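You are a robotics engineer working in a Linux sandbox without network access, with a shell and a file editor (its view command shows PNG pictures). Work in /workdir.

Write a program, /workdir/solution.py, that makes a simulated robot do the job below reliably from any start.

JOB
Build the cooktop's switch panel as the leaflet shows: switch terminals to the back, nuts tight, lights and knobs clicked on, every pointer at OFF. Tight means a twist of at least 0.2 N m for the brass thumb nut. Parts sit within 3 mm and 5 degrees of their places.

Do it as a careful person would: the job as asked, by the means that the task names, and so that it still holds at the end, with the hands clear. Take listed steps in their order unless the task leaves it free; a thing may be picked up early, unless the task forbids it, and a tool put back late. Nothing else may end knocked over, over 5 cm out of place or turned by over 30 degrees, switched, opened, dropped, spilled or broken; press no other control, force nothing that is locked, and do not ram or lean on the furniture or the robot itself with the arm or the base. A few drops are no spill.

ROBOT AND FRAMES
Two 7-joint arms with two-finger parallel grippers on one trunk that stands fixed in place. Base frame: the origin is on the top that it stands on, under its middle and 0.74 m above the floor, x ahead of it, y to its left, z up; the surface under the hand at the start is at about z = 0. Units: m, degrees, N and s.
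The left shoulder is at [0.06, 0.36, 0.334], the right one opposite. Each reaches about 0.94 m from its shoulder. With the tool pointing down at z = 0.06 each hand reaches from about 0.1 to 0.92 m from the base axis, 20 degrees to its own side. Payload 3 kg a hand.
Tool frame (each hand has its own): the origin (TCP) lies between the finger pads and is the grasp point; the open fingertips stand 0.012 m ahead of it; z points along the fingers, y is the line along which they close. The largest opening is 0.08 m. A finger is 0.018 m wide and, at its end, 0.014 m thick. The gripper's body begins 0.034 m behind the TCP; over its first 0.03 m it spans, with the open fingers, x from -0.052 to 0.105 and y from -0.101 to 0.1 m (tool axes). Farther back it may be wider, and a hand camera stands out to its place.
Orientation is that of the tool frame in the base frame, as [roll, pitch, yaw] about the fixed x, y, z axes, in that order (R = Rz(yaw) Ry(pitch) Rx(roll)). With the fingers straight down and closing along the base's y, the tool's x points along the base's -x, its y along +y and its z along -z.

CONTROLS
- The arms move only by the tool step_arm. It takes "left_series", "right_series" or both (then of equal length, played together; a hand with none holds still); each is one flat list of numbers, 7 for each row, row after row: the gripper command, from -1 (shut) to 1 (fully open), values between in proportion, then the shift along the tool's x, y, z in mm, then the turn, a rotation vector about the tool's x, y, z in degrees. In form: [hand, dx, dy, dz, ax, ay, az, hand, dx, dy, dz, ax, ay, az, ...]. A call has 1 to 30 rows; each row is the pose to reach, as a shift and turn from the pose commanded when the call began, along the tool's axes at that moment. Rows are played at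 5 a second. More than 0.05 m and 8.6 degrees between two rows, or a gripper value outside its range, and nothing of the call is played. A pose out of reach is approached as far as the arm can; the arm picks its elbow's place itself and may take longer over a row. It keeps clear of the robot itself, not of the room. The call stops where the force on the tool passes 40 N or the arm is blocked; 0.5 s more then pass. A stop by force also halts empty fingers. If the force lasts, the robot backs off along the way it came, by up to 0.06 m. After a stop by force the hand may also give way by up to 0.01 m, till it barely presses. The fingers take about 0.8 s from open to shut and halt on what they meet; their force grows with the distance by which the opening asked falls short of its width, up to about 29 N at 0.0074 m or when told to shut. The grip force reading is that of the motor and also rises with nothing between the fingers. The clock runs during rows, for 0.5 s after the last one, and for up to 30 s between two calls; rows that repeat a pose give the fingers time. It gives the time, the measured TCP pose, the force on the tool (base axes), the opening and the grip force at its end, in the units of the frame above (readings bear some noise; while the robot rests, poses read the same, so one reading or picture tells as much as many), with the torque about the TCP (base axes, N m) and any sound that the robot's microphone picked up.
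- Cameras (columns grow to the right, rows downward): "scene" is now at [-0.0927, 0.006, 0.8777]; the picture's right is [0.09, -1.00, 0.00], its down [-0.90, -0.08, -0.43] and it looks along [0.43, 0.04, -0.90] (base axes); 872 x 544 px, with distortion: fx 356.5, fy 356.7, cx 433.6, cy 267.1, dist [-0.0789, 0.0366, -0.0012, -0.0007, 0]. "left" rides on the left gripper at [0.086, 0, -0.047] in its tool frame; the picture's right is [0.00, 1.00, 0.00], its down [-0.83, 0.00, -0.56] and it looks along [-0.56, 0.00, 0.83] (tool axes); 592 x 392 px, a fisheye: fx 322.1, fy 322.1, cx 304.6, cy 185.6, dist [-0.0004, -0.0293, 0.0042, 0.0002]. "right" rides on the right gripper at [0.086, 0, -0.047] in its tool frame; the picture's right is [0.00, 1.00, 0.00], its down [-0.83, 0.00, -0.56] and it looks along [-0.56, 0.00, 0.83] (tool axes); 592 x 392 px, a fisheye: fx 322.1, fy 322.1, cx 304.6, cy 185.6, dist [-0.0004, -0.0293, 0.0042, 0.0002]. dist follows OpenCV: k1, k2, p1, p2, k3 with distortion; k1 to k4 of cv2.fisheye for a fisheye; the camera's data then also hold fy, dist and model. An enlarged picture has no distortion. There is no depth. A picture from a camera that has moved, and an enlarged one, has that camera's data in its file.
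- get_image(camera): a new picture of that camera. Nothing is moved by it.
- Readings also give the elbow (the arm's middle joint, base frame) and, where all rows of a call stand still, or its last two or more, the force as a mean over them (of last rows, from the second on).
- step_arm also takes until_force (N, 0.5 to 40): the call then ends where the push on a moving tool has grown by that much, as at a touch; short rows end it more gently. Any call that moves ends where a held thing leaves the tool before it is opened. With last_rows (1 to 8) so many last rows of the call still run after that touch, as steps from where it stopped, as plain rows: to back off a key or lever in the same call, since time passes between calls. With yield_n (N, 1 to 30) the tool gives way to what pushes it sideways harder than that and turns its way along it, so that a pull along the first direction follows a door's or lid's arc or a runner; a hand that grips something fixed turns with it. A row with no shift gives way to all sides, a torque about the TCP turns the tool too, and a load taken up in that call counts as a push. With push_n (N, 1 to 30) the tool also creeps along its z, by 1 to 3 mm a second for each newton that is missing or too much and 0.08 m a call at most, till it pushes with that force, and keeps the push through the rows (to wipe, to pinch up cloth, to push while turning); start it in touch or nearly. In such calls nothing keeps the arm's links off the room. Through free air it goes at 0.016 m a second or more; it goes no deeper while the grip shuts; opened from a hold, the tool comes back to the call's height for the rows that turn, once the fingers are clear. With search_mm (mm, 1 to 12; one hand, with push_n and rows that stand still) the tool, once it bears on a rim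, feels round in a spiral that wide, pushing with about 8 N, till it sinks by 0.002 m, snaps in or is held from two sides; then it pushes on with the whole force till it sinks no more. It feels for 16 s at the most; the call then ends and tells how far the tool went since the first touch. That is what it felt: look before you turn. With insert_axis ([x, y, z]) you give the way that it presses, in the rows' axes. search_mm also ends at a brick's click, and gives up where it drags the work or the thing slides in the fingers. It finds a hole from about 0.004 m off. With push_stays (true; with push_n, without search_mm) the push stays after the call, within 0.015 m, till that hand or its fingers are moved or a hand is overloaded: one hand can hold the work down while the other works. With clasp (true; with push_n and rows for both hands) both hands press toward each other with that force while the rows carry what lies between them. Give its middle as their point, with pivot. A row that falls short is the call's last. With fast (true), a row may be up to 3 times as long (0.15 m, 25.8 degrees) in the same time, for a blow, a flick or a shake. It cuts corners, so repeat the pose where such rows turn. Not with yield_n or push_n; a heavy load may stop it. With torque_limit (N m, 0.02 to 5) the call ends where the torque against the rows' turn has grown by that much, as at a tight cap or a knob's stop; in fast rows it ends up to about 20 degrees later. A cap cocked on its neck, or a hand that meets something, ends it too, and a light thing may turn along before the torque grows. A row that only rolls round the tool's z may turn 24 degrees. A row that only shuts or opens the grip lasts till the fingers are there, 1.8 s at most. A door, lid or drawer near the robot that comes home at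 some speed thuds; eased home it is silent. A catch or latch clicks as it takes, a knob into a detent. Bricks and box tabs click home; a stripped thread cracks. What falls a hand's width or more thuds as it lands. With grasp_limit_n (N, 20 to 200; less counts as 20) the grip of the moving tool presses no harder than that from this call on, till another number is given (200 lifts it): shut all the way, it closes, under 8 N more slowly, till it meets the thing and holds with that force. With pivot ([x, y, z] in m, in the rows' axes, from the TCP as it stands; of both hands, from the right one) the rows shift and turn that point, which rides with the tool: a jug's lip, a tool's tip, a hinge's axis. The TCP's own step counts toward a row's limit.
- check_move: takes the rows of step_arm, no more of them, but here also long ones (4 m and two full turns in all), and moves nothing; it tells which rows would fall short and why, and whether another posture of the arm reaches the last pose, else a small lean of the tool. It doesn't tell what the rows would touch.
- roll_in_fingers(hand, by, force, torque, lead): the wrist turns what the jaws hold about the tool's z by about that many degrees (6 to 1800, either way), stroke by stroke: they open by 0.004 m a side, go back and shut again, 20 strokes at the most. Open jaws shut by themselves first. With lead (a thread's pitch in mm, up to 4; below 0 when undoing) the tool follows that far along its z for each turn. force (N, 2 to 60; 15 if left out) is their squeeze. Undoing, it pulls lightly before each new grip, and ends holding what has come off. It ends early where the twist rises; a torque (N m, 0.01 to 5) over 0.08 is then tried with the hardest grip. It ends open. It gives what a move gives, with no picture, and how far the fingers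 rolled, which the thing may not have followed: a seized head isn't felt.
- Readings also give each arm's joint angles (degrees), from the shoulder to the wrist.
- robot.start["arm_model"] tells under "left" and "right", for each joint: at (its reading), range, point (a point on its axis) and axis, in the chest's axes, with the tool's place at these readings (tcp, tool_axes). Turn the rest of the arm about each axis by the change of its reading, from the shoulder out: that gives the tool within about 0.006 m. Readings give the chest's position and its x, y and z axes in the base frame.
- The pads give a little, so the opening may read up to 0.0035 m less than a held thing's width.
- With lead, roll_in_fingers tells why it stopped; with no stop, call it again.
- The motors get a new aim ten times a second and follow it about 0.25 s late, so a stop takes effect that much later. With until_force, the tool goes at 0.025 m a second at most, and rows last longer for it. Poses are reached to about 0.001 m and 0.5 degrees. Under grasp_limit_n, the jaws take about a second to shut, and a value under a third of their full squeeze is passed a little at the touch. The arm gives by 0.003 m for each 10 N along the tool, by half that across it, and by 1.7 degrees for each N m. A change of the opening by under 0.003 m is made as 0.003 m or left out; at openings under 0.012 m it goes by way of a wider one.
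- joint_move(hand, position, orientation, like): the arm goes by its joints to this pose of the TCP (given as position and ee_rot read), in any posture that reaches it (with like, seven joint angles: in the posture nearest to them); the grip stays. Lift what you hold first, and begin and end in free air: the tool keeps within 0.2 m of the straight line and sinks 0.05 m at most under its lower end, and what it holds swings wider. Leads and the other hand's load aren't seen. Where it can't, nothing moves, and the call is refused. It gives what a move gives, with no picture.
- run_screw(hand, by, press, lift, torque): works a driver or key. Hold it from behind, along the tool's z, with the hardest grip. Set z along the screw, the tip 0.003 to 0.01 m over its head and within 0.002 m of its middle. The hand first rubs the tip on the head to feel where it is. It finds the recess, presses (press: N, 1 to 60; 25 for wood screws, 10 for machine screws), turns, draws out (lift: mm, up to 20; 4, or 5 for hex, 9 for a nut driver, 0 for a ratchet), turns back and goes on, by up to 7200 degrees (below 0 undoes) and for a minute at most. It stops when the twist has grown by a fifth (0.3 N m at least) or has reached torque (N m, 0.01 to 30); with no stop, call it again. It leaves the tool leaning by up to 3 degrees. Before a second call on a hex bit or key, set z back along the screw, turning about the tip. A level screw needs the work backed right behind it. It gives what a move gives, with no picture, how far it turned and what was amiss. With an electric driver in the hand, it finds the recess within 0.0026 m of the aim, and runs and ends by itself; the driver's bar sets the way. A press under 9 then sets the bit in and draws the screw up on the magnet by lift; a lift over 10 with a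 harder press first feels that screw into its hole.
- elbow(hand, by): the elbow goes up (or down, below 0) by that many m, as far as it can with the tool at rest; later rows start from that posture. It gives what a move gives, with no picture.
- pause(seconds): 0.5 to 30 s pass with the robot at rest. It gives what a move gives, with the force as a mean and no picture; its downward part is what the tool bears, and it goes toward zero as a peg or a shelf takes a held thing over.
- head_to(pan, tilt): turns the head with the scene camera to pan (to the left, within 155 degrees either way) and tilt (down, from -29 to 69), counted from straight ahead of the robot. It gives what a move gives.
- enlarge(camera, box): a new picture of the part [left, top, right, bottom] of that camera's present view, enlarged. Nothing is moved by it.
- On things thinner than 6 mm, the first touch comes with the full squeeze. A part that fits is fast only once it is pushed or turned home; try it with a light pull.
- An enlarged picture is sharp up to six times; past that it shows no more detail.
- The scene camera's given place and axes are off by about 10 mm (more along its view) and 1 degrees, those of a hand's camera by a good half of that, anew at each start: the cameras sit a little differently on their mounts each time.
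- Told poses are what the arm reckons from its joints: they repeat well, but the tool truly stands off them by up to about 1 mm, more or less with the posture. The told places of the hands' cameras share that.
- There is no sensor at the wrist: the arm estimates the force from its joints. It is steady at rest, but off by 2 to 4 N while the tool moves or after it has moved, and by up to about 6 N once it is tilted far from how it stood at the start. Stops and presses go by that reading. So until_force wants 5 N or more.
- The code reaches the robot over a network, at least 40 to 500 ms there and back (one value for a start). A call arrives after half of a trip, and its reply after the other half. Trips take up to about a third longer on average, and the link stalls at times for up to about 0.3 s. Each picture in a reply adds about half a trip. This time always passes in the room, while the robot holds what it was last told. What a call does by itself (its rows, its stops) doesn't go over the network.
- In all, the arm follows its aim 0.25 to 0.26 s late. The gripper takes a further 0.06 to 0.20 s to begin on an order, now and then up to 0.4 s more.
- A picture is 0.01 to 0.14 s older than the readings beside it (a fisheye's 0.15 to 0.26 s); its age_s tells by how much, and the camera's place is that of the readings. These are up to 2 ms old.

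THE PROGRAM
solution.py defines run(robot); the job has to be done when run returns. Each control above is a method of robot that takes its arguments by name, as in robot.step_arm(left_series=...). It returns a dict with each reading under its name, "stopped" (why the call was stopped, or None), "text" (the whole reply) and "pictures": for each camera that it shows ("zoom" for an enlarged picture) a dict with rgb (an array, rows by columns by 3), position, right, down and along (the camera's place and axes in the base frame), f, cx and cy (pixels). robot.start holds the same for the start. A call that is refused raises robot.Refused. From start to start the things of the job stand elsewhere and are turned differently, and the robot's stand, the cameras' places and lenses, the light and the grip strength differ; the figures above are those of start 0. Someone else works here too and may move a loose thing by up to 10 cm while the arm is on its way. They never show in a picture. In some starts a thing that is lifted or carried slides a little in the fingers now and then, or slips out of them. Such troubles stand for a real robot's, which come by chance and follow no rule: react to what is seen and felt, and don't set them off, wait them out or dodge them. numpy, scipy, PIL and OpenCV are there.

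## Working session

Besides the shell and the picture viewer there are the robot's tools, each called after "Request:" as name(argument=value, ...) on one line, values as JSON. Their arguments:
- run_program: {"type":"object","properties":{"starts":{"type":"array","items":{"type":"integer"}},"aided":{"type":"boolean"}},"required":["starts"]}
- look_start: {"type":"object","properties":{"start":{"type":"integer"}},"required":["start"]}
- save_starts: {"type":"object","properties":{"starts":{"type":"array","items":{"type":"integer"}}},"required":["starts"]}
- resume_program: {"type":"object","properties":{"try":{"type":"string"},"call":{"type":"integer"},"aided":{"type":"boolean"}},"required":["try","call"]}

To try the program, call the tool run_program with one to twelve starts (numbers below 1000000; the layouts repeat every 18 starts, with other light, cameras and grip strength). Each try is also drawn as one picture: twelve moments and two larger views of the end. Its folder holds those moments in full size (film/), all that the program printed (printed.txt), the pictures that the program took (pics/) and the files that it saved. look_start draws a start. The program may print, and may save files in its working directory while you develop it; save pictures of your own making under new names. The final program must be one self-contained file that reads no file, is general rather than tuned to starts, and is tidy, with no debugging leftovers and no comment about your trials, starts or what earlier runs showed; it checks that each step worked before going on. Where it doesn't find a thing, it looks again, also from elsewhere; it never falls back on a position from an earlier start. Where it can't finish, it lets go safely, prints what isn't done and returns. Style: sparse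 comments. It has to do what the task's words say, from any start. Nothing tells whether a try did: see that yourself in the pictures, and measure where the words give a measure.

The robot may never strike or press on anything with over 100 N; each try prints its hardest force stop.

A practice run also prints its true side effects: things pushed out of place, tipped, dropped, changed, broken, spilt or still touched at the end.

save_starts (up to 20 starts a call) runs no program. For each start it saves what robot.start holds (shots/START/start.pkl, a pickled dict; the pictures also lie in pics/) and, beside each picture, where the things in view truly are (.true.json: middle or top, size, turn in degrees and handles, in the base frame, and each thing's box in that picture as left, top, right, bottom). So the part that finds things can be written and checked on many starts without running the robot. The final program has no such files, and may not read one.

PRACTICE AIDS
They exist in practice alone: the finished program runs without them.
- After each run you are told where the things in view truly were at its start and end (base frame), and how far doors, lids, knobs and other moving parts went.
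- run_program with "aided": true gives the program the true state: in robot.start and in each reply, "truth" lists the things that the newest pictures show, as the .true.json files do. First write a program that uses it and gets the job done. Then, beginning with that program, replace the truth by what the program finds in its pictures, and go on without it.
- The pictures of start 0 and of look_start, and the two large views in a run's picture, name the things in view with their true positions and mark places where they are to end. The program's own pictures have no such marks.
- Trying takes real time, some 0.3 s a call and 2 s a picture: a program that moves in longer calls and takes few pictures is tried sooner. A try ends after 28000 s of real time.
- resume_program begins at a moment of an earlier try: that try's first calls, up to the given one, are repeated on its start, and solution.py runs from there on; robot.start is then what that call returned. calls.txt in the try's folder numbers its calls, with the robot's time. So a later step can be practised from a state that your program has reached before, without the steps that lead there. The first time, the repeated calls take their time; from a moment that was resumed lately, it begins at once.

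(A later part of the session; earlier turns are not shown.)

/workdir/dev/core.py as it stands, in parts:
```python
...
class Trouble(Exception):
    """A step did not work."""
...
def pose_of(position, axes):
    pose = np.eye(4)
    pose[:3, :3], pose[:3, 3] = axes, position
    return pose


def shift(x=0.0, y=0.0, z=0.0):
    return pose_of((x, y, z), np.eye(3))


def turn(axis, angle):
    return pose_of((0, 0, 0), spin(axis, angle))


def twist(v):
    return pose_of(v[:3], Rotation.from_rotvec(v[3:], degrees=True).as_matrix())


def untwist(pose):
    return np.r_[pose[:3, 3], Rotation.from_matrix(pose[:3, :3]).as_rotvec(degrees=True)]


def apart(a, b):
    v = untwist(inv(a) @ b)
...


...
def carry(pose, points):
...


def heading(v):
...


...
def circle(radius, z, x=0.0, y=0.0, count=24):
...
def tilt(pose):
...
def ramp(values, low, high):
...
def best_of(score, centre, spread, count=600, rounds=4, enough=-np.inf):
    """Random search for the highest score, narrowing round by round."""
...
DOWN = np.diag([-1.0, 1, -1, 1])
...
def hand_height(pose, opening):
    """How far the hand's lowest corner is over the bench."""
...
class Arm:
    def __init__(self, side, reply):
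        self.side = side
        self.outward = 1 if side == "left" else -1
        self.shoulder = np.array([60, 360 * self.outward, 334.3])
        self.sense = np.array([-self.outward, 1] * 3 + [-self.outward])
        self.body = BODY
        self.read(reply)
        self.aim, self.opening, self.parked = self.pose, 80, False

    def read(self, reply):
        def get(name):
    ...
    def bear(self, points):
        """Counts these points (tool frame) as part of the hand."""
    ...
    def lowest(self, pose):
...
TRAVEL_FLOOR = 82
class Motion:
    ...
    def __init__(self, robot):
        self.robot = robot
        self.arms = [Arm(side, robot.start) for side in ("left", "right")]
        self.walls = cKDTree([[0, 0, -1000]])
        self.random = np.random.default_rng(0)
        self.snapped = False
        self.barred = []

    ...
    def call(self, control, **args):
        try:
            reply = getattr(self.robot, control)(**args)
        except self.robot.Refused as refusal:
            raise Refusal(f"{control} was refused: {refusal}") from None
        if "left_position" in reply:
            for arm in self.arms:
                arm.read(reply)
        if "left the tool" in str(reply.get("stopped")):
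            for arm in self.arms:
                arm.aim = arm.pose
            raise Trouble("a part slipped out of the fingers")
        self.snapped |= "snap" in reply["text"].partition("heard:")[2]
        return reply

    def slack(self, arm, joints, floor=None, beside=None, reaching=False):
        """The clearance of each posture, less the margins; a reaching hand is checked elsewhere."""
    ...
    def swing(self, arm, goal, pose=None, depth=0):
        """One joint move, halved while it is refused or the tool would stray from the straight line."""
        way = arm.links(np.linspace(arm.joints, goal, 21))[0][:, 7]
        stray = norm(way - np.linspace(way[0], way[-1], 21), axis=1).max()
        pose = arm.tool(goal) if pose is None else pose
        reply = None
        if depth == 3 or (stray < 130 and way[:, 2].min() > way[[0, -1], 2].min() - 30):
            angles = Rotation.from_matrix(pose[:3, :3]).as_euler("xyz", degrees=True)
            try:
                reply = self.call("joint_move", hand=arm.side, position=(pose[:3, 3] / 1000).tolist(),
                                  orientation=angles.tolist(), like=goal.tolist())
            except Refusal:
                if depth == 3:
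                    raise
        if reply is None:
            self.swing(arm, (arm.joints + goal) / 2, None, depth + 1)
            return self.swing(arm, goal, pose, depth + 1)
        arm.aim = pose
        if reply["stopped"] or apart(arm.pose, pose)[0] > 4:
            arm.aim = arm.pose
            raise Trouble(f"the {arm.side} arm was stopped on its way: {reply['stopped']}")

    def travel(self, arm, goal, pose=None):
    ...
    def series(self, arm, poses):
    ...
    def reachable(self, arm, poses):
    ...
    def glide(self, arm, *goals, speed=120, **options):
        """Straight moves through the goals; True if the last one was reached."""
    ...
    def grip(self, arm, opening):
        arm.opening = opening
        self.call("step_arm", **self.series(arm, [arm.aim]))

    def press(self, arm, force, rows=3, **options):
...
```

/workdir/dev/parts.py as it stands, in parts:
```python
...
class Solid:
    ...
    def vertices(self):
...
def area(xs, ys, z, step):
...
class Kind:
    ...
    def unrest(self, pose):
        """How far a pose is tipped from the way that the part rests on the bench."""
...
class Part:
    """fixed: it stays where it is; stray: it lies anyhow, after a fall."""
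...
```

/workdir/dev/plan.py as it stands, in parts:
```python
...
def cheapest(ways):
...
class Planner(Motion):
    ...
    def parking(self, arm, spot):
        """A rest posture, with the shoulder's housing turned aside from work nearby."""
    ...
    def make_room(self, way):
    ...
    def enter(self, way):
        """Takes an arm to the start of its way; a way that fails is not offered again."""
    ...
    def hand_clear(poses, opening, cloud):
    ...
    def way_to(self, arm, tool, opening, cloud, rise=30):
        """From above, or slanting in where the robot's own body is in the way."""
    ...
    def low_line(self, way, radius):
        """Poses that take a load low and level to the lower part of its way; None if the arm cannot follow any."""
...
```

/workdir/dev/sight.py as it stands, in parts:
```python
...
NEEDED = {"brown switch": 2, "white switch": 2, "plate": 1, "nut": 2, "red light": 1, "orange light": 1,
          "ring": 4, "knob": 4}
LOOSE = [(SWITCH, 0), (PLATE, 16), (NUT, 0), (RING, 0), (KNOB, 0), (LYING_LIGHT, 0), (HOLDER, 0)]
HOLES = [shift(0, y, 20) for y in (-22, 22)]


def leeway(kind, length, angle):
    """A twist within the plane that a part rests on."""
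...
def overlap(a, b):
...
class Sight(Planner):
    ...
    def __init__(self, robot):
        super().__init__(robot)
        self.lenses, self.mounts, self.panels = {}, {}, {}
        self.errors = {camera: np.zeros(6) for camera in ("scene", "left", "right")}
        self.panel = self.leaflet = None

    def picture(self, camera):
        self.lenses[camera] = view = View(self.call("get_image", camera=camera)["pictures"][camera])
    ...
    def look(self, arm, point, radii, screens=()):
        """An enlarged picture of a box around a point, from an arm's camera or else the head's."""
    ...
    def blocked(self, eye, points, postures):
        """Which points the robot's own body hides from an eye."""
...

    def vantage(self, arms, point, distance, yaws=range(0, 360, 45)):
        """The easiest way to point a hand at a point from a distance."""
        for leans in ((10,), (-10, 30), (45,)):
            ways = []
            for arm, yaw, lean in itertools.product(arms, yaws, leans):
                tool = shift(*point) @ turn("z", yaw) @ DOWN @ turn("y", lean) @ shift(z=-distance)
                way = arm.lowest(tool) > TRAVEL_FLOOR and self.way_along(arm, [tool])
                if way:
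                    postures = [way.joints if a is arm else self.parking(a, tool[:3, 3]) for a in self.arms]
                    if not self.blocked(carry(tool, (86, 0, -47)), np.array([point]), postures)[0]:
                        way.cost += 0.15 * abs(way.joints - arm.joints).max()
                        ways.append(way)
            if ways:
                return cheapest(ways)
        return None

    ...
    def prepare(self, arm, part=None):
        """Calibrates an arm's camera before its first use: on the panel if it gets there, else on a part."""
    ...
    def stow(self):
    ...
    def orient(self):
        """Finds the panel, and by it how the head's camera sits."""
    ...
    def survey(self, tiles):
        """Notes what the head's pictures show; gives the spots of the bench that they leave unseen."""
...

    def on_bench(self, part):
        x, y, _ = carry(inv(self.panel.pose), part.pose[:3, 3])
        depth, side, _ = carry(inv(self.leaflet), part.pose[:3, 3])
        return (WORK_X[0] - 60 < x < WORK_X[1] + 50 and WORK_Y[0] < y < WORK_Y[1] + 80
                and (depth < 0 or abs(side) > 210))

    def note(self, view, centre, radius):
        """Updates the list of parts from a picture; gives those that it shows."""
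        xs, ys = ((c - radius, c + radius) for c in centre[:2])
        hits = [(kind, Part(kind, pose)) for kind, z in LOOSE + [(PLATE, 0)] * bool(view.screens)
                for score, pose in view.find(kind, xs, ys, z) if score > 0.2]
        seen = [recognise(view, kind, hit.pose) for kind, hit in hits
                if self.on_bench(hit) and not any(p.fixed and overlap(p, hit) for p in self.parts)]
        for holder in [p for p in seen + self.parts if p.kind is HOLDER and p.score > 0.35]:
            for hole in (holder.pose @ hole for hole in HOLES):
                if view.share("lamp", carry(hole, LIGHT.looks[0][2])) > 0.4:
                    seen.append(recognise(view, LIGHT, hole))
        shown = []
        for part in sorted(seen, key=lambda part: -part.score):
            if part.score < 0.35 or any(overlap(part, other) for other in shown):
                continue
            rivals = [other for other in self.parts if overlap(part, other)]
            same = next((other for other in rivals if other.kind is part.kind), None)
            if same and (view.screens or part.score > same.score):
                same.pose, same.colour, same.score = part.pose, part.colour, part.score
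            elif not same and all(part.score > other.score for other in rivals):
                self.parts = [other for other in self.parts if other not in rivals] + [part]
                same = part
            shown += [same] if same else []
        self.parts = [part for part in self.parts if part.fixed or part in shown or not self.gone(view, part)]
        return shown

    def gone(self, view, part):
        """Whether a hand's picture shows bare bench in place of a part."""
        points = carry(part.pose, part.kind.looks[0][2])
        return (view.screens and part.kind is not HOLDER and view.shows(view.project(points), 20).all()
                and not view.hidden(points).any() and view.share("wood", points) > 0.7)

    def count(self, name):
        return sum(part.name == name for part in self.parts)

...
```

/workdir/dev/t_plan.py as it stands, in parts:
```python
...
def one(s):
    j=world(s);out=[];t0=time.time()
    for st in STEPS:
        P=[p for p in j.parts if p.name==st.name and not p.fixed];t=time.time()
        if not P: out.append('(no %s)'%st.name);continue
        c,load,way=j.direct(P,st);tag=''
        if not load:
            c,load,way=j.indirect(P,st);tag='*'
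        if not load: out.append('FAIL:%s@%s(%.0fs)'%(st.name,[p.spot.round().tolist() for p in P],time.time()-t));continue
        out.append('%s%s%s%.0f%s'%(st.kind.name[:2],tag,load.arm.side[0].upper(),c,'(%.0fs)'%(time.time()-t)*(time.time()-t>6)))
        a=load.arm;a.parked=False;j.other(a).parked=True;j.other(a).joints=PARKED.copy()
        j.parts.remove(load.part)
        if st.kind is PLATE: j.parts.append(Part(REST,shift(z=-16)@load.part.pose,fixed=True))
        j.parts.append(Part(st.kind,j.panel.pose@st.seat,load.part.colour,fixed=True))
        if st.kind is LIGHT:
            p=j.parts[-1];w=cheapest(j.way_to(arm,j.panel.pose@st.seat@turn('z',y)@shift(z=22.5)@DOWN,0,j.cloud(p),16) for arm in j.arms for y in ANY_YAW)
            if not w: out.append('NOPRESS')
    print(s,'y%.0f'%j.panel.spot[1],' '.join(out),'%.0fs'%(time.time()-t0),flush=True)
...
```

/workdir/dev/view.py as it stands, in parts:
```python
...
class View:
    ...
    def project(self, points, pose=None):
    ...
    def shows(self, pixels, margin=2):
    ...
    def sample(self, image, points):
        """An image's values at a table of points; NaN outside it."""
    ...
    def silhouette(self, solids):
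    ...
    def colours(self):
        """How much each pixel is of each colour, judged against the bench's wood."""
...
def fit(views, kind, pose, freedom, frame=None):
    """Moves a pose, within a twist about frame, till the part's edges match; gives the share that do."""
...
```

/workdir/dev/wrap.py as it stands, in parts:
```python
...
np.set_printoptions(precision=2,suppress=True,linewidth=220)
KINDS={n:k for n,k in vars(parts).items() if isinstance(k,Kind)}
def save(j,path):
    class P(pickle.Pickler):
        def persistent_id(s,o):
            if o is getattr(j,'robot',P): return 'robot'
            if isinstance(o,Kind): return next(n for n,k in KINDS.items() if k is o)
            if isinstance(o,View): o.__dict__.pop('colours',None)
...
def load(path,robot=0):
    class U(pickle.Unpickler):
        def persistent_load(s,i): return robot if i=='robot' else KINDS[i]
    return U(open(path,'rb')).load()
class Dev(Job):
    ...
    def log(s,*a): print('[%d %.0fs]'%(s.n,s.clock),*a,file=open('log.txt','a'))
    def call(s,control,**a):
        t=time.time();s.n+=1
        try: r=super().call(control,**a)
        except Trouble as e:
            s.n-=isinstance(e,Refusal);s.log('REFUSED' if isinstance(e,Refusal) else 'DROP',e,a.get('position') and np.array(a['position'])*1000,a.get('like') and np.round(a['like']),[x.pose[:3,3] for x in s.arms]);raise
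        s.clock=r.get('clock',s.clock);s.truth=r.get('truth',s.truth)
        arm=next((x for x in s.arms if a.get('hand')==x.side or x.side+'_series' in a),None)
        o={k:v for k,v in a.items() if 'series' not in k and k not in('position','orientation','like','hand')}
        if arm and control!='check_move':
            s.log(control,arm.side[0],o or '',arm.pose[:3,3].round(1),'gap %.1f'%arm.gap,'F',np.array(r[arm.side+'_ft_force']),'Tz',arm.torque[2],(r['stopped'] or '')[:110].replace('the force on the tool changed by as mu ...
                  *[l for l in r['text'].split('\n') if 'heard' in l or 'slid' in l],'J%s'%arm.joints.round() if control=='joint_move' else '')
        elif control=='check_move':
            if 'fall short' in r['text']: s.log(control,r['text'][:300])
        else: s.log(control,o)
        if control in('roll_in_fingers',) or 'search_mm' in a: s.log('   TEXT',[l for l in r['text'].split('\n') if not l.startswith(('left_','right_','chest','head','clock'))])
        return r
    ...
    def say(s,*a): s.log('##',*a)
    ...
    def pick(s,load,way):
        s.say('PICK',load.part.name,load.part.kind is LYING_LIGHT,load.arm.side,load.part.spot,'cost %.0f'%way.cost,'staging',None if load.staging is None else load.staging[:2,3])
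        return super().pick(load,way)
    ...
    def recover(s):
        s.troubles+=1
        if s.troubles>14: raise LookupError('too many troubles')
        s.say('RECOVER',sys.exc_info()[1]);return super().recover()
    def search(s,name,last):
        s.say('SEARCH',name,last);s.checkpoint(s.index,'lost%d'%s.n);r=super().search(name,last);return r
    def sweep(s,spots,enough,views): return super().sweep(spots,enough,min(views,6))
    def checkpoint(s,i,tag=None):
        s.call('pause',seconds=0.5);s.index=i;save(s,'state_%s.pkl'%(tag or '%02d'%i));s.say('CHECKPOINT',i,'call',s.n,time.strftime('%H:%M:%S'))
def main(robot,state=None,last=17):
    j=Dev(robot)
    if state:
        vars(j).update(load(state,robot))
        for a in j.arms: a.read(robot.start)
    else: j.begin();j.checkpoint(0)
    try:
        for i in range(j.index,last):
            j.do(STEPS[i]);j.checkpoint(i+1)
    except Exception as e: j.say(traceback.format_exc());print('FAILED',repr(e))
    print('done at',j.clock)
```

```bash
cd /workdir; python - <<'E'
p='dev/sight.py';s=open(p).read()
def rep(a,b):
    global s
    assert s.count(a)>=1,a
    s=s.replace(a,b,1)
rep('''HOLES = [shift(0, y, 20) for y in (-22, 22)]
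''','''HOLES = [shift(0, y, 20) for y in (-22, 22)]
KINDS = {name: kind for name in NEEDED for kind in (SWITCH, PLATE, NUT, LIGHT, RING, KNOB) if kind.name in name}
TELLTALES = {NUT: "brass", RING: "black", LIGHT: "lamp"}
''')
rep('''    def vantage(self, arms, point, distance, yaws=range(0, 360, 45)):
        """The easiest way to point a hand at a point from a distance."""
        for leans in ((10,), (-10, 30), (45,)):
''','''    def vantage(self, arms, point, distance, yaws, best_lean=10):
        """The easiest way to point a hand at a point from a distance."""
        for leans in ((best_lean,), (-best_lean, 30), (45,)):
''')
rep("any(p.fixed and overlap(p, hit) for p in self.parts)","any((p.fixed or p.stray) and overlap(p, hit) for p in self.parts)")
rep('''return (view.screens and part.kind is not HOLDER and view.shows''','''return (view.screens and part.kind is not HOLDER and not part.stray and view.shows''')
a=s.index("    def count(self, name):")
s=s[:a]+'''    def missing(self, *names):
        return any(sum(part.name == name for part in self.parts) < NEEDED[name] for name in names)

    def evidence(self, view, name):
        """For each pixel: up to 1 where something unknown shows, -1 on bare bench, 0 where that cannot be told."""
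        kind = KINDS[name]
        known = view.silhouette(self.scenery + [solid for part in self.parts for solid in part.solids])
        alike = view.silhouette(view.screens + [s for part in self.parts if part.kind is kind for s in part.solids])
        telltale = ramp(view.colours[TELLTALES[kind]], 0.5, 1) if kind in TELLTALES else 0
        return np.where(alike, 0, np.where(known, telltale, 2 * view.colours["solid"] - 1)).astype(np.float32)

    def suspects(self, views, name, centre, radius, heights):
        """Points where pictures show something unknown of a part's size, the likeliest first."""
        ticks = [np.arange(c - radius, c + radius, 2.0) for c in centre[:2]]
        grid = np.stack(np.meshgrid(*ticks, heights), -1).transpose(2, 0, 1, 3)
        maps, size = [self.evidence(view, name) for view in views], min(norm(KINDS[name].half), 26)
        blobs = []
        for level in grid:
            plan = np.mean([np.nan_to_num(view.sample(m, level)) for view, m in zip(views, maps)], 0).clip(0)
            blobs.append(cv2.GaussianBlur(plan, (0, 0), size / 4) - cv2.GaussianBlur(plan, (0, 0), size * 0.7))
        level, blobs = np.argmax(blobs, 0), np.max(blobs, 0)
        rows, columns = np.nonzero((blobs > 0.1) & (blobs == cv2.dilate(blobs, np.ones((15, 15)))))
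        points = grid[level[rows, columns], rows, columns][np.argsort(-blobs[rows, columns])]
        hidden = self.blocked(views[0].pose[:3, 3], points, [arm.joints for arm in self.arms])
        return [point for point in points[~hidden] if self.on_bench(point)]

    def locate(self, views, name, point, guess):
        """The best pose for a part that lies anyhow near a point, and how well it matches."""
        kind = KINDS[name]
        maps = [self.evidence(view, name) for view in views]
        cloud = (kind.cloud - kind.centre)[::len(kind.cloud) // 120 + 1]

        def inside(trials):
            points = cloud @ Rotation.from_rotvec(-trials[:, 3:], degrees=True).as_matrix() + trials[:, None, :3]
            seen = np.mean([np.nan_to_num(view.sample(m, points)).mean(1) for view, m in zip(views, maps)], 0)
            return seen + 0.05 * np.minimum(points[..., 2].min(1), 0)

        seeds = [] if guess is None else [untwist(guess @ shift(*kind.centre))]
        turns = Rotation.random(24, 0).as_rotvec(degrees=True)
        for suspect in self.suspects(views, name, point, 75, np.arange(5, 76, 6.0))[:2]:
            seeds += [np.r_[suspect, v] for v in turns]
        starts = sorted((best_of(inside, seed, (9, 9, 9, 50, 50, 50), 300) for seed in seeds), key=lambda s: -s[1])
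        for view in views:
            view.screens += [solid for part in self.parts for solid in part.solids if solid.top > solid.low
                             and norm(solid.vertices() - point, axis=1).min() < 70 + 130 * (part.kind is PLATE)]
        best = (None, 0)
        for start, _ in starts[:16]:
            pose, _ = fit(views, kind, twist(start) @ shift(*-kind.centre), (4, 4, 4, 16, 16, 16), twist(start))
            pose, support = fit(views, kind, pose, (1.5, 1.5, 1.5, 6, 6, 6), pose @ shift(*kind.centre))
            score = support + 0.3 * inside(untwist(pose @ shift(*kind.centre))[None])[0]
            best = max(best, (pose, score), key=lambda hit: hit[1])
        return best

    def examine(self, name, point, guess=None):
        """Looks at a point from three sides, and gives the part of that name if it lies there."""
        kind, views = KINDS[name], []
        radius = 190 if kind is PLATE else 70
        for yaw in (0, 120, 240):
            way = self.vantage(self.arms, point, 75 + radius, yaw + np.array([-30, 0, 30]), -12)
            with contextlib.suppress(Trouble):
                if way:
                    self.enter(way)
                    self.grip(way.arm, 80)
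                    views.append(self.look(way.arm, point, (radius, radius, 30)))
        pose, score = self.locate(views, name, point, guess) if len(views) > 1 else (None, 0)
        if score < 0.55:
            return None
        if kind.unrest(pose) < 12 and carry(pose, kind.cloud)[:, 2].min() < (21 if kind is PLATE else 3):
            for view in views:
                for part in self.note(view, pose[:2, 3], 100 if kind is PLATE else 40):
                    if part.kind.name == kind.name and norm(part.spot - pose[:2, 3]) < 12:
                        part.colour = name.removesuffix(kind.name).strip()
                        return part
        if kind.symmetric:
            pose = pose @ turn("z", heading(pose[2]))
        self.parts.append(Part(kind, pose, name.removesuffix(kind.name).strip(), stray=True))
        return self.parts[-1]

    def follow(self, view, name, centre, radius):
        """Examines what is unknown in a picture, as long as a part is missing."""
        for point in self.suspects([view], name, centre, radius, [10.0])[:3]:
            if self.missing(name) and all(norm(point - other) > 30 for other in self.examined):
                self.examined.append(point)
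                self.examine(name, point)

    def sweep(self, spots, names, views, lost=False):
        """Looks at spots of the bench with the hands' cameras till no part of these names is missing."""
        for _ in range(views):
            if not self.missing(*names) or not len(spots):
                break
            near = norm(spots[:, None] - spots, axis=2) < 130
            point = spots[near.sum(1).argmax()]
            done = norm(spots - point, axis=1) < 45
            way = self.vantage(self.arms, point, 240, self.random.uniform(0, 45) + np.arange(0, 360, 45))
            try:
                if way:
                    self.enter(way)
                    self.grip(way.arm, 80)
                    view = self.look(way.arm, point, (150, 150, 10))
                    around_ = [spots + step for step in circle(25, 10, count=4)]
                    done |= (norm(spots - point, axis=1) < 190) & np.all(
                        [view.shows(view.project(s)) & ~view.hidden(s)
                         & ~self.blocked(view.pose[:3, 3], s, [arm.joints for arm in self.arms]) for s in around_], 0)
                    if lost:
                        self.follow(view, names[0], point, 220)
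                    if self.missing(*names):
                        self.note(view, point, 220)
            except Trouble as trouble:
                print(f"A look failed: {trouble}.")
            spots = spots[~done]

    def search(self, name, last_seen):
        """Looks for a missing part: around its last pose, then from the head, then all over from the hands."""
        self.examined, spots = [], self.spots()
        if last_seen is not None:
            point = carry(last_seen, KINDS[name].centre) * [1, 1, 0.4]
            self.examine(name, point, last_seen)
            self.sweep(spots[norm(spots - point, axis=1) < 160], [name], 3, True)
        if self.missing(name):
            self.stow()
            tiles = self.tiles()
            for view, centre in tiles:
                self.follow(view, name, centre, 240)
            self.sweep(self.survey(tiles), [name], 8, True)
            self.sweep(spots, [name], 25, True)
'''
rep('''    def on_bench(self, part):
        x, y, _ = carry(inv(self.panel.pose), part.pose[:3, 3])
        depth, side, _ = carry(inv(self.leaflet), part.pose[:3, 3])
''','''    def on_bench(self, point):
        x, y, _ = carry(inv(self.panel.pose), point)
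        depth, side, _ = carry(inv(self.leaflet), point)
''')
rep("if self.on_bench(hit) and","if self.on_bench(hit.pose[:3, 3])\n                and")
rep("        self.panel = self.leaflet = None\n","        self.panel = self.leaflet = None\n        self.examined = []\n")
open(p,'w').write(s)

p='dev/core.py';s=open(p).read()
rep("self.aim, self.opening, self.parked = self.pose, 80, False","self.aim, self.opening, self.parked, self.retreat = self.pose, 80, False, []")
rep('''        arm.opening = opening
        self.call("step_arm", **self.series(arm, [arm.aim]))
''','''        if opening != arm.opening:
            arm.opening = opening
            self.call("step_arm", **self.series(arm, [arm.aim]))

    def withdraw(self, arm):
        """Takes the hand back the way it came, up to where it can travel."""
        points, arm.retreat = [pose[:3, 3] for pose in arm.retreat], []
        if points:
            points[0] = np.r_[arm.aim[:2, 3], max(points[0][2], arm.aim[2, 3])]
            self.glide(arm, *[pose_of(point, arm.aim[:3, :3]) for point in points], speed=100)
        if arm.lowest(arm.aim) < TRAVEL_FLOOR:
            self.glide(arm, shift(z=TRAVEL_FLOOR + 8 - arm.lowest(arm.aim)) @ arm.aim, speed=100)
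''')
open(p,'w').write(s)
E
cat > dev/job.py <<'E'
from sight import *


# ---------------------------------------------------------------- assembly

class Step:
    """A part's seat in the panel's frame.

    Heights over the seat: rise, where the part is still clear; stop, where the hand lets go, within slack.
    """

    def __init__(self, name, seat, rise, stop, slack):
        self.name, self.kind, self.seat = name, KINDS[name], shift(*seat)
        self.rise, self.stop, self.slack = rise, stop, slack

    def __str__(self):
        return f"the {self.name} at {self.seat[1, 3]:+.0f} mm"


STEPS = ([Step(f"{colour} switch", (0, y, 15.1), 14, 0, 2) for colour, y in zip(["brown", "white"] * 2, SEATS)]
         + [Step("plate", (0, 0, 41.7), 29, 0, 1.5)]
         + [Step("nut", (0, y, 44.7), 17, 6, 2.5) for y in POSTS]
         + [Step(f"{colour} light", (17, y, 44.7), 18, 8.5, 2) for colour, y in LAMPS.items()]
         + [Step("ring", (0, y, 44.7), 26, 0, 1.3) for y in SEATS]
         + [Step("knob", (0, y, 54), 17, 1.3, 3) for y in SEATS])
RUN_DOWN = 2200  # the turn that takes a nut from the start of its thread to the plate
TORQUE = 0.28


class Load:
    """A part in a hand: held is its pose in the tool's frame; staging, if any, where it is to be put down."""

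    def __init__(self, arm, part, grasp):
        self.arm, self.part, self.grasp, self.held = arm, part, grasp, inv(grasp.pose)
        self.gap = self.seen = self.support = self.staging = None
        self.failures = 0

    def __enter__(self):
        self.before = self.arm.body
        self.arm.bear(carry(self.held, self.part.kind.cloud[::5]))

    def __exit__(self, *_):
        self.arm.body = self.before

    def attitude(self):
        """The cost and the pose at the origin in which the hand best leaves the part on the bench."""
        kind = self.part.kind
        if not self.part.stray and kind is not LIGHT:
            return 0, np.eye(4)
        options = []
        for lean in range(-40, 60, 5):
            tool = DOWN @ turn("y", lean)
            pose = tool @ self.held
            height = -carry(pose, kind.cloud)[:, 2].min()
            fall = max(1 - height - hand_height(tool, self.grasp.width + 7), 0)
            options.append((4 * kind.unrest(pose) + 12 * fall + abs(lean), shift(*-pose[:2, 3], height + fall) @ pose))
        return min(options, key=lambda option: option[0])


class Job(Sight):
    def __init__(self, robot):
        super().__init__(robot)
        self.load = self.placed = None
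        self.lost, self.doubts = {}, []

    def seat(self, arm, step):
        return self.panels.get(arm.side, self.panel.pose) @ step.seat

    # Choosing

    def way_to_seat(self, load, step, cloud):
        ways = []
        with load:
            for yaw in range(0, 360, 15 if load.part.kind is LYING_LIGHT else 30) if step.kind.symmetric else [0]:
                goal = self.seat(load.arm, step) @ shift(z=step.stop) @ turn("z", yaw)
                tool = goal @ inv(load.held @ load.part.kind.body)
                ways.append(self.way_to(load.arm, tool, load.grasp.width + 7, cloud, step.rise - step.stop))
        return cheapest(ways)

    def pickups(self, part, fitting, bound):
        """Loads and the ways to them, as long as their cost can be under a bound."""
        clouds = {True: self.cloud(part), False: self.cloud()}
        grasps = [(grasp.cost + (not fitting) * Load(None, part, grasp).attitude()[0], grasp)
                  for grasp in part.grasps() if grasp.fits >= fitting]
        for cost, grasp in sorted(grasps, key=lambda entry: entry[0]):
            for arm in self.arms if cost < bound() else ():
                way = self.way_to(arm, part.pose @ grasp.pose, grasp.opening, clouds[grasp.fits])
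                if way:
                    way.cost += cost
                    yield Load(arm, part, grasp), way

    def direct(self, parts, step):
        """The easiest way to take one of the parts straight to its seat: cost, load and way to it."""
        best, seats = (np.inf, None, None), {}
        for part in parts:
            for load, way in self.pickups(part, True, lambda: best[0]):
                if way.cost < best[0]:
                    key = (load.arm, part.kind, None if part.kind.symmetric else load.grasp)
                    if key not in seats:
                        seats[key] = self.way_to_seat(load, step, self.cloud(part))
                    if seats[key] and way.cost + seats[key].cost < best[0]:
                        best = (way.cost + seats[key].cost, load, way)
        return best

    def free_spots(self, part):
        """Spots of the open bench, the handiest first."""
        spots = carry(self.panel.pose, area((-200, 200), (-500, 400), 0, 40))
        room = cKDTree(self.cloud(part)[:, :2]).query(spots[:, :2])[0] - norm(part.kind.half)
        reach = np.array([norm(spots[:, :2] - arm.shoulder[:2], axis=1) for arm in self.arms])
        cost = (0.3 * norm(spots[:, :2] - part.spot, axis=1) + 0.2 * norm(spots[:, :2] - self.panel.spot, axis=1)
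                + abs(reach - 470).min(0) + 2 * np.maximum(100 - room, 0))
        usable = (room > 30) & (reach.min(0) > 220) & (norm(spots, axis=1) > 200)
        return spots[usable][np.argsort(cost[usable])][:30]

    def way_to_bench(self, load, pose):
        with load:
            return self.way_to(load.arm, pose @ inv(load.held), load.grasp.width + 7, self.cloud(load.part))

    def stagings(self, load):
        """Poses in which the load can be put down, and the ways there."""
        attitude = load.attitude()[1]
        for spot in self.free_spots(load.part):
            poses = [shift(*spot) @ turn("z", yaw) @ attitude for yaw in range(0, 360, 45)]
            ways = [(pose, way) for pose in poses for way in [self.way_to_bench(load, pose)] if way]
            yield from sorted(ways, key=lambda entry: entry[1].cost)[:4]

    def indirect(self, parts, step):
        """A load that is to be put down on the open bench to be grasped anew, and the way to it."""
        pickups = []
        for part in parts:
            for pickup in self.pickups(part, False, lambda: min([way.cost for _, way in pickups] + [np.inf]) + 25):
                pickups.append(pickup)
        for load, way in sorted(pickups, key=lambda pickup: pickup[1].cost)[:8]:
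            costs = []
            for pose, down in itertools.islice(self.stagings(load), 12):
                again = load.part.stray or load.part.kind is LIGHT
                onward = 0 if again else self.direct([Part(load.part.kind, pose)], step)[0]
                costs.append((onward + down.cost + 4 * len(costs), pose))
            cost, load.staging = min(costs, key=lambda entry: entry[0], default=(np.inf, None))
            if cost < np.inf:
                return load, way
        return None, None

    # Handling

    def look_again(self, load, way):
        """Looks at a part from above it; gives the way's poses as they follow from that."""
        arm, part, grasp = load.arm, load.part, load.grasp
        name, expected, radius = part.name, part.pose, 130 if part.kind is PLATE else 80
        self.grip(arm, 80)
        if part not in self.note(self.look(arm, expected[:3, 3], (radius, radius, 15)), part.spot, radius + 40):
            self.lose(part, expected)
            raise Trouble(f"the {name} is not where it was")
        tool = part.pose @ grasp.pose
        if part.name != name or max(apart(way.poses[-1], tool)) > 12:
            raise Trouble(f"the {name} lies otherwise than thought")
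        poses = [shift(*(pose - way.poses[-1])[:3, 3]) @ tool for pose in way.poses]
        if not (self.hand_clear(poses, grasp.opening, self.cloud(part)) and self.reachable(arm, poses[1:])):
            if max(apart(way.poses[-1], tool)) < 2:
                self.barred.append(way)
            raise Trouble(f"the way to the {name} is not clear")
        return poses

    def pick(self, load, way):
        arm, part, grasp = load.arm, load.part, load.grasp
        self.prepare(arm, part)
        self.enter(way)
        poses = way.poses if part.stray else self.look_again(load, way)
        self.grip(arm, grasp.opening)
        arm.retreat = poses[1::-1]
        if self.glide(arm, poses[1]) and self.glide(arm, poses[2], speed=25, until_force=10):
            self.grip(arm, 0)
        if abs(arm.gap + 1 - grasp.width) > (4 if part.stray else 2.5):
            self.grip(arm, grasp.opening)
            self.barred.append(way)
            if part.stray:
                self.lose(part, part.pose)
            raise Trouble(f"the fingers did not get hold of the {part.name}")
        load.held[[0, 2], 3] = (inv(arm.pose) @ part.pose)[[0, 2], 3]
        self.load, load.gap = load, arm.gap
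        self.parts.remove(part)
        if part.kind is PLATE and not part.stray and part.pose[2, 3] > 8:
            self.parts.append(Part(REST, shift(z=-16) @ part.pose, fixed=True))
        load.__enter__()
        view = self.see_load()
        pose, load.support = fit([view], part.kind, part.pose, (3, 1, 2, 1, 2, 1), arm.pose @ shift(z=8.4))
        load.seen = inv(arm.pose) @ pose
        self.report(locals())
        self.glide(arm, poses[1], speed=60)

    def lose(self, part, pose):
        self.parts = [other for other in self.parts if other is not part]
        self.lost[part.name] = pose

    def feel(self):
        load = self.load
        if abs(load.arm.gap - load.gap) > 3:
            raise Trouble(f"the {load.part.name} slipped out of the fingers")

    def see_load(self):
        arm, kind = self.load.arm, self.load.part.kind
        radius = min(norm(kind.half) + 12, 110)
        return self.look(arm, carry(arm.pose @ self.load.held, kind.centre), (radius, radius, min(radius, 30)))

    def check_load(self):
        """Measures how the part has slid in the fingers since the last look; gives the distance."""
        self.feel()
        load, tool, view = self.load, self.load.arm.pose, self.see_load()
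        freedoms = [(1, 0.6, 1, 0, 0, 0), (6, 0.6, 10, 0, 0, 0), (6, 0.6, 10, 0, 20, 0)]
        fits = [fit([view], load.part.kind, tool @ load.seen, freedom, tool @ shift(z=8.4)) for freedom in freedoms]
        handicaps = (0, 0.06, 0.1 if load.part.kind is PLATE else 0.35)
        pose, support = fits[np.argmax(np.subtract([support for _, support in fits], handicaps))]
        slide = twist(untwist(inv(tool) @ pose @ inv(load.seen)) * [1, 0, 1, 1, 1, 1])
        self.report(locals())
        if support < 0.5 * load.support:
            load.part.stray = True
            raise Trouble(f"the {load.part.name} sits askew in the fingers")
        length, angle = apart(load.held, slide @ load.held)
        if max(length, angle) > 0.8:
            load.held, load.seen = slide @ load.held, slide @ load.seen
        if angle > 5:
            raise Trouble(f"the {load.part.name} has turned in the fingers")
        return length

    def report(self, a): pass

    def bring(self, way):
        """Carries the load to the way: low and level if the arm can, so that it cannot fall far."""
        arm, other = way.arm, self.other(way.arm)
        self.feel()
        if self.parking(other, way.poses[-1][:3, 3]) is not other.joints:
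            self.withdraw(arm)
            self.make_room(way)
        line = self.low_line(way, min(norm(self.load.part.kind.half), 35))
        if line:
            arm.retreat = []
            if not self.glide(arm, *line, speed=120):
                self.barred.append(way)
                raise Trouble(f"the {arm.side} arm was stopped on its way")
        else:
            self.withdraw(arm)
            self.enter(way)
        arm.retreat = way.poses[1::-1]

    def release(self):
        arm = self.load.arm
        self.grip(arm, self.load.grasp.width + 8)
        arm.bear([])
        self.load = None
        self.withdraw(arm)

    def set_down(self):
        load, part = self.load, self.load.part
        pose = load.staging
        way = pose is not None and self.way_to_bench(load, pose)
        if not way:
            pose, way = next(self.stagings(load), (None, None))
        if not way:
            raise Trouble(f"there is no room to put the {part.name} down")
        self.bring(way)
        self.glide(load.arm, way.poses[1], shift(z=12) @ way.poses[2], speed=60)
        self.glide(load.arm, shift(z=-3) @ way.poses[2], speed=15, until_force=5)
        self.feel()
        if part.stray or part.kind is LIGHT:
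            self.lose(part, pose)
        else:
            part.pose = pose
            self.parts.append(part)
        self.release()

    def lower(self, step, goal):
        """Feeds the part in, feeling for the seat if it stops short."""
        load, arm = self.load, self.load.arm

        def short():
            return (arm.pose @ load.held)[2, 3] - goal[2, 3] > step.slack

        tool = goal @ inv(load.held)
        if not self.glide(arm, shift(z=step.rise - step.stop) @ tool, speed=60):
            raise Trouble(f"the hand did not get over the seat of {step}")
        self.glide(arm, shift(z=0 if step.kind is LIGHT else -1.5) @ tool, speed=12, until_force=6)
        if short() and self.check_load() > 2.5 and short():
            raise Trouble(f"{step} slid on its way in")
        for _ in range(2):
            if short():
                self.press(arm, 8, search_mm=4, insert_axis=(-arm.aim[2, :3]).tolist())
        self.feel()
        if short():
            raise Trouble(f"{step} did not go in")

    def twist_home(self, arm):
        """Turns a nut with the hardest grip till the pads slip; True if it took the torque."""
        for _ in range(3):
            self.glide(arm, arm.aim @ turn("z", -45))
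            end = arm.aim @ turn("z", 45)
            self.grip(arm, 0)
            tight = not self.glide(arm, end, speed=25, torque_limit=TORQUE) and "torque" in self.stopped
            self.glide(arm, end, speed=60, torque_limit=2 * TORQUE)
            self.grip(arm, 38)
            if tight:
                return True
        return False

    def roll(self, arm, angle, **options):
        """Rolls the nut in the fingers; gives how far."""
        reply = self.call("roll_in_fingers", hand=arm.side, by=angle, **options)
        arm.aim, arm.opening = arm.pose, arm.gap
        return abs(reply.get("fingers rolled") or 0)

    def tighten(self, step):
        """Runs the nut down and makes it tight; one that jams early or never bites is undone again."""
        load, arm = self.load, self.load.arm
        rolled, felt = 0, False
        for _ in range(9):
            height = max(step.stop - rolled / 360, 0) + load.grasp.pose[2, 3]
            self.grip(arm, 38)
            self.glide(arm, pose_of(carry(self.seat(arm, step), (0, 0, height)), arm.aim[:3, :3]), speed=15)
            if (felt or rolled >= RUN_DOWN) and self.twist_home(arm):
                if rolled > 0.7 * RUN_DOWN:
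                    return
                break
            rolled += self.roll(arm, min(max(RUN_DOWN - rolled, 360), 1800), lead=1, torque=0.15)
            felt = bool(self.stopped)
        rolled = min(rolled, RUN_DOWN) + 360
        for _ in range(4):
            rolled -= self.roll(arm, -min(max(rolled, 30), 1800), lead=-1, force=40)
            if rolled < 30 or arm.gap < load.gap + 2:
                break
        self.grip(arm, 0)
        load.part.stray = True
        raise Trouble(f"{step} did not get tight")

    def push_home(self, arm):
        self.press(arm, 30, rows=10)
        if not self.snapped:
            self.glide(arm, shift(z=-4) @ arm.aim, speed=5, until_force=8)
            self.glide(arm, shift(z=-12) @ arm.aim, speed=5, until_force=34)

    def place(self, step):
        load, arm = self.load, self.load.arm
        way = self.way_to_seat(load, step, self.cloud())
        load.failures += 1
        if not way:
            raise Trouble(f"the {arm.side} arm does not get to the seat of {step}")
        self.bring(way)
        goal, self.snapped = way.poses[-1] @ load.held, False
        self.check_load()
        self.lower(step, goal)
        if step.kind is NUT:
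            self.tighten(step)
        if step.kind is KNOB:
            self.push_home(arm)
        self.placed = Part(step.kind, self.panel.pose @ step.seat, load.part.colour, fixed=True)
        self.parts.append(self.placed)
        self.release()

    def click(self, step):
        """Presses the placed part home with shut fingers."""
        cloud, touch = self.cloud(self.placed), shift(z=step.kind.height + 12) @ DOWN
        way = cheapest(self.way_to(arm, self.seat(arm, step) @ turn("z", yaw) @ touch, 0, cloud, 16)
                       for arm in self.arms if arm.side in self.panels for yaw in ANY_YAW)
        if not way:
            raise Trouble(f"no hand gets to {step}")
        self.enter(way)
        self.barred.append(way)
        self.grip(way.arm, 0)
        way.arm.retreat = way.poses[1::-1]
        self.glide(way.arm, way.poses[1])
        self.glide(way.arm, way.poses[2], speed=15, until_force=5)
        self.push_home(way.arm)
        self.withdraw(way.arm)

    def confirm(self, step):
        """Checks by eye that the placed part sits in its seat."""
        part, kind = self.placed, step.kind
        arm = min(self.arms, key=lambda arm: norm(arm.pose[:2, 3] - part.spot))
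        seat = self.seat(arm, step)

        def seated(pose):
            off = inv(seat) @ pose
            return norm(off[:3, 3]) < 2.8 and (tilt(off) < 8 if kind.symmetric else apart(seat, pose)[1] < 4.5)

        self.grip(arm, 80)
        radius = min(norm(kind.half) + 12, 130)
        with contextlib.suppress(Trouble):
            view = self.look(arm, carry(seat, kind.centre), (radius, radius, 20))
            view.screens += [solid for other in self.parts if other.fixed and other not in (part, self.panel)
                             for solid in other.solids if solid.vertices()[:, 2].max() > seat[2, 3] + 5]
            pose, support = fit([view], kind, seat, leeway(kind, 2.5, 5))
            self.report(locals())
            if support > 0.4 and seated(pose):
                return
        self.parts.remove(part)
        found = self.examine(step.name, carry(seat, kind.centre), seat)
        if seated(found.pose) if found else kind is NUT or self.snapped:
            self.parts = [other for other in self.parts if other is not found] + [part]
            return
        self.placed, self.lost[step.name] = None, seat
        raise Trouble(f"{step} does not sit right")

    def recover(self):
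        """Gets the hands clear after a mishap."""
        load = self.load
        if load and abs(load.arm.gap - load.gap) > 3:
            self.lose(load.part, load.arm.pose @ load.held)
            self.release()
        for arm in self.arms:
            self.withdraw(arm)

    def take(self, step):
        def loose():
            return [part for part in self.parts if part.name == step.name and not part.fixed]

        if self.missing(step.name) and (step.name in self.lost or not loose()):
            self.search(step.name, self.lost.pop(step.name, None))
        self.lost.pop(step.name, None)
        if not loose():
            raise LookupError(f"no {step.name} was found")
        strays = [part for part in loose() if part.stray]
        _, load, way = self.direct([] if strays else loose(), step)
        if not load:
            load, way = self.indirect(strays or loose(), step)
        if not load:
            self.barred = []
            for part in strays or loose():
                self.lose(part, part.pose)
            raise Trouble(f"no way was found to take a {step.name}")
        self.pick(load, way)

    def do(self, step):
        self.barred, self.placed, presses = [], None, 0
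        for _ in range(40):
            load = self.load
            try:
                if self.placed and step.kind in (LIGHT, KNOB) and not self.snapped and presses < 3:
                    presses += 1
                    self.click(step)
                elif self.placed:
                    self.confirm(step)
                    if step.kind in (LIGHT, KNOB) and not self.snapped:
                        self.doubts.append(f"{step} was not heard to click")
                    return
                elif not load:
                    presses = 0
                    self.take(step)
                elif load.staging is not None or load.part.stray or load.failures > 2:
                    self.set_down()
                else:
                    self.place(step)
            except Trouble as trouble:
                print(f"Trying again: {trouble}.")
                with contextlib.suppress(Trouble):
                    self.recover()
        raise LookupError(f"{step} could not be fitted")

    def begin(self):
        unseen = self.orient()
        self.sweep(unseen[unseen[:, 0] > 90], list(NEEDED), 8)

    def finish(self):
        """Puts down what is still held, and takes the hands clear."""
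        for action in (self.recover, self.set_down, self.release, self.stow):
            with contextlib.suppress(Trouble):
                if self.load or action in (self.recover, self.stow):
                    action()


def run(robot):
    job, left = Job(robot), list(STEPS)
    try:
        job.begin()
        while left:
            job.do(left[0])
            left.pop(0)
    except (Trouble, LookupError) as trouble:
        print(f"Giving up: {trouble}.")
    job.finish()
    for doubt in job.doubts:
        print(f"Not sure: {doubt}.")
    print("Not done: " + ", ".join(map(str, left)) + "." if left else "The switch panel is built.")
E
python - <<'E'
p='/workdir/dev/core.py';s=open(p).read()
s=s.replace('''        if "left the tool" in str(reply.get("stopped")):
''','''        self.stopped = reply.get("stopped") or ""
        if "left the tool" in self.stopped:
''').replace("        self.snapped = False\n        self.barred = []","        self.stopped, self.snapped, self.barred = \"\", False, []")
open(p,'w').write(s)
E
grep -h -o "stopped[^\"']*torque[^\"']*" -r runs/*/printed.txt runs/*/log.txt | sort | uniq -c | head -5
```

```text
     12 stopped: the twist at the wrist rose to the torque asked for
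```

```bash
cd /workdir; python - <<'E'
p='dev/wrap.py';s=open(p).read()
def rep(a,b):
    global s
    assert s.count(a)>=1,a
    s=s.replace(a,b,1)
rep("'Tz',arm.torque[2]","'Tz',r[arm.side+'_torque'][2]")
rep("KINDS={n:k","ALL={n:k");rep("next(n for n,k in KINDS.items()","next(n for n,k in ALL.items()");rep("else KINDS[i]","else ALL[i]")
rep("s.say('SEARCH',name,last);","s.say('SEARCH',name,last is not None and last[:3,3]);")
rep("    def sweep(s,spots,enough,views): return super().sweep(spots,enough,min(views,6))\n",'''    def sweep(s,spots,names,views,lost=False): return super().sweep(spots,names,min(views,6),lost)
    def locate(s,views,name,point,guess):
        import copy
        V=[copy.copy(v) for v in views]
        for v in V: v.smooth=None;v.screens=list(v.screens)
        save(dict(views=V,name=name,point=point,guess=guess,parts=s.parts,scenery=s.scenery,panel=s.panel,leaflet=s.leaflet,arms=s.arms,truth=s.truth),'exam_%04d.pkl'%s.n)
        t=time.time();pose,sc=super().locate(views,name,point,guess)
        s.say('LOCATE',name,point.round(),len(views),'%.2f'%sc,pose is not None and (pose[:3,3].round(),'tilt %.0f'%tilt(pose)),'%.0fs'%(time.time()-t),s.truths(name));return pose,sc
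    def truths(s,name): return [(t['centre'],t['tilt']) for t in s.truth or [] if KINDS[name].name in t['name'] and t['tilt']>5]
    def low_line(s,way,radius):
        r=super().low_line(way,radius);s.say('LINE',r and np.array([p[:3,3] for p in r[::len(r)//5+1]+r[-1:]]).round().astype(int).tolist());return r
''')
rep("s.say('PICK',load.part.name,load.part.kind is LYING_LIGHT,","s.say('PICK',load.part.name,'stray'*load.part.stray,")
rep("'staging',None if load.staging is None else load.staging[:2,3])","'' if load.staging is None else ('staging',load.staging[:2,3],'tilt %.0f'%tilt(load.staging)))")
rep("s.troubles>14","s.troubles>20")
rep("    print('done at',j.clock)","    print('done at',j.clock,j.doubts)")
rep("if control in('roll_in_fingers',) or 'search_mm' in a: s.log(","if control=='roll_in_fingers': s.log('   rolled',r.get('fingers rolled'))\n        if 'search_mm' in a: s.log(")
open(p,'w').write(s)
p='dev/t_plan.py';s=open(p).read()
rep("c,load,way=j.indirect(P,st);tag='*'","load,way=j.indirect(P,st);tag='*';c=way.cost if way else 0")
open(p,'w').write(s)
E
sed -i 's/d\[.truth.\]=s.truth;save/d["truth"]=s.truth;save/' dev/wrap.py; cd dev; time python t_plan.py 2>&1 | cut -c1-260
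```

```text
Still running in the background as job /tmp/bash_jobs.1000/26db88dc8897 (pid 5427).
```

```bash
sleep 20; cat /tmp/bash_jobs.1000/26db88dc8897/stdout; top -bn1 | head -12
```

```text
top - 03:22:32 up  4:25,  0 users,  load average: 1.40, 1.60, 0.95
Tasks: 80 total, 1 running, 78 sleep, 0 d-sleep, 0 stopped, 1 zombie
%Cpu(s): 28.6 us,  7.1 sy,  0.0 ni, 61.9 id,  2.4 wa,  0.0 hi,  0.0 si,  0.0 st 
MiB Mem :   3984.7 total,   3527.6 free,    304.0 used,    378.5 buff/cache     
MiB Swap:      0.0 total,      0.0 free,      0.0 used.   3680.7 avail Mem 

  PID USER      PR  NI    VIRT    RES    SHR S  %CPU  %MEM     TIME+ COMMAND
    1 root      10 -10   65504  13348  10048 S   5.0   0.3   0:48.04 process_a+
    2 root      20   0       0      0      0 S   0.0   0.0   0:00.00 kthreadd
    3 root      20   0       0      0      0 S   0.0   0.0   0:00.00 pool_work+
    4 root       0 -20       0      0      0 I   0.0   0.0   0:00.00 kworker/R+
    5 root       0 -20       0      0      0 I   0.0   0.0   0:00.00 kworker/R+
```

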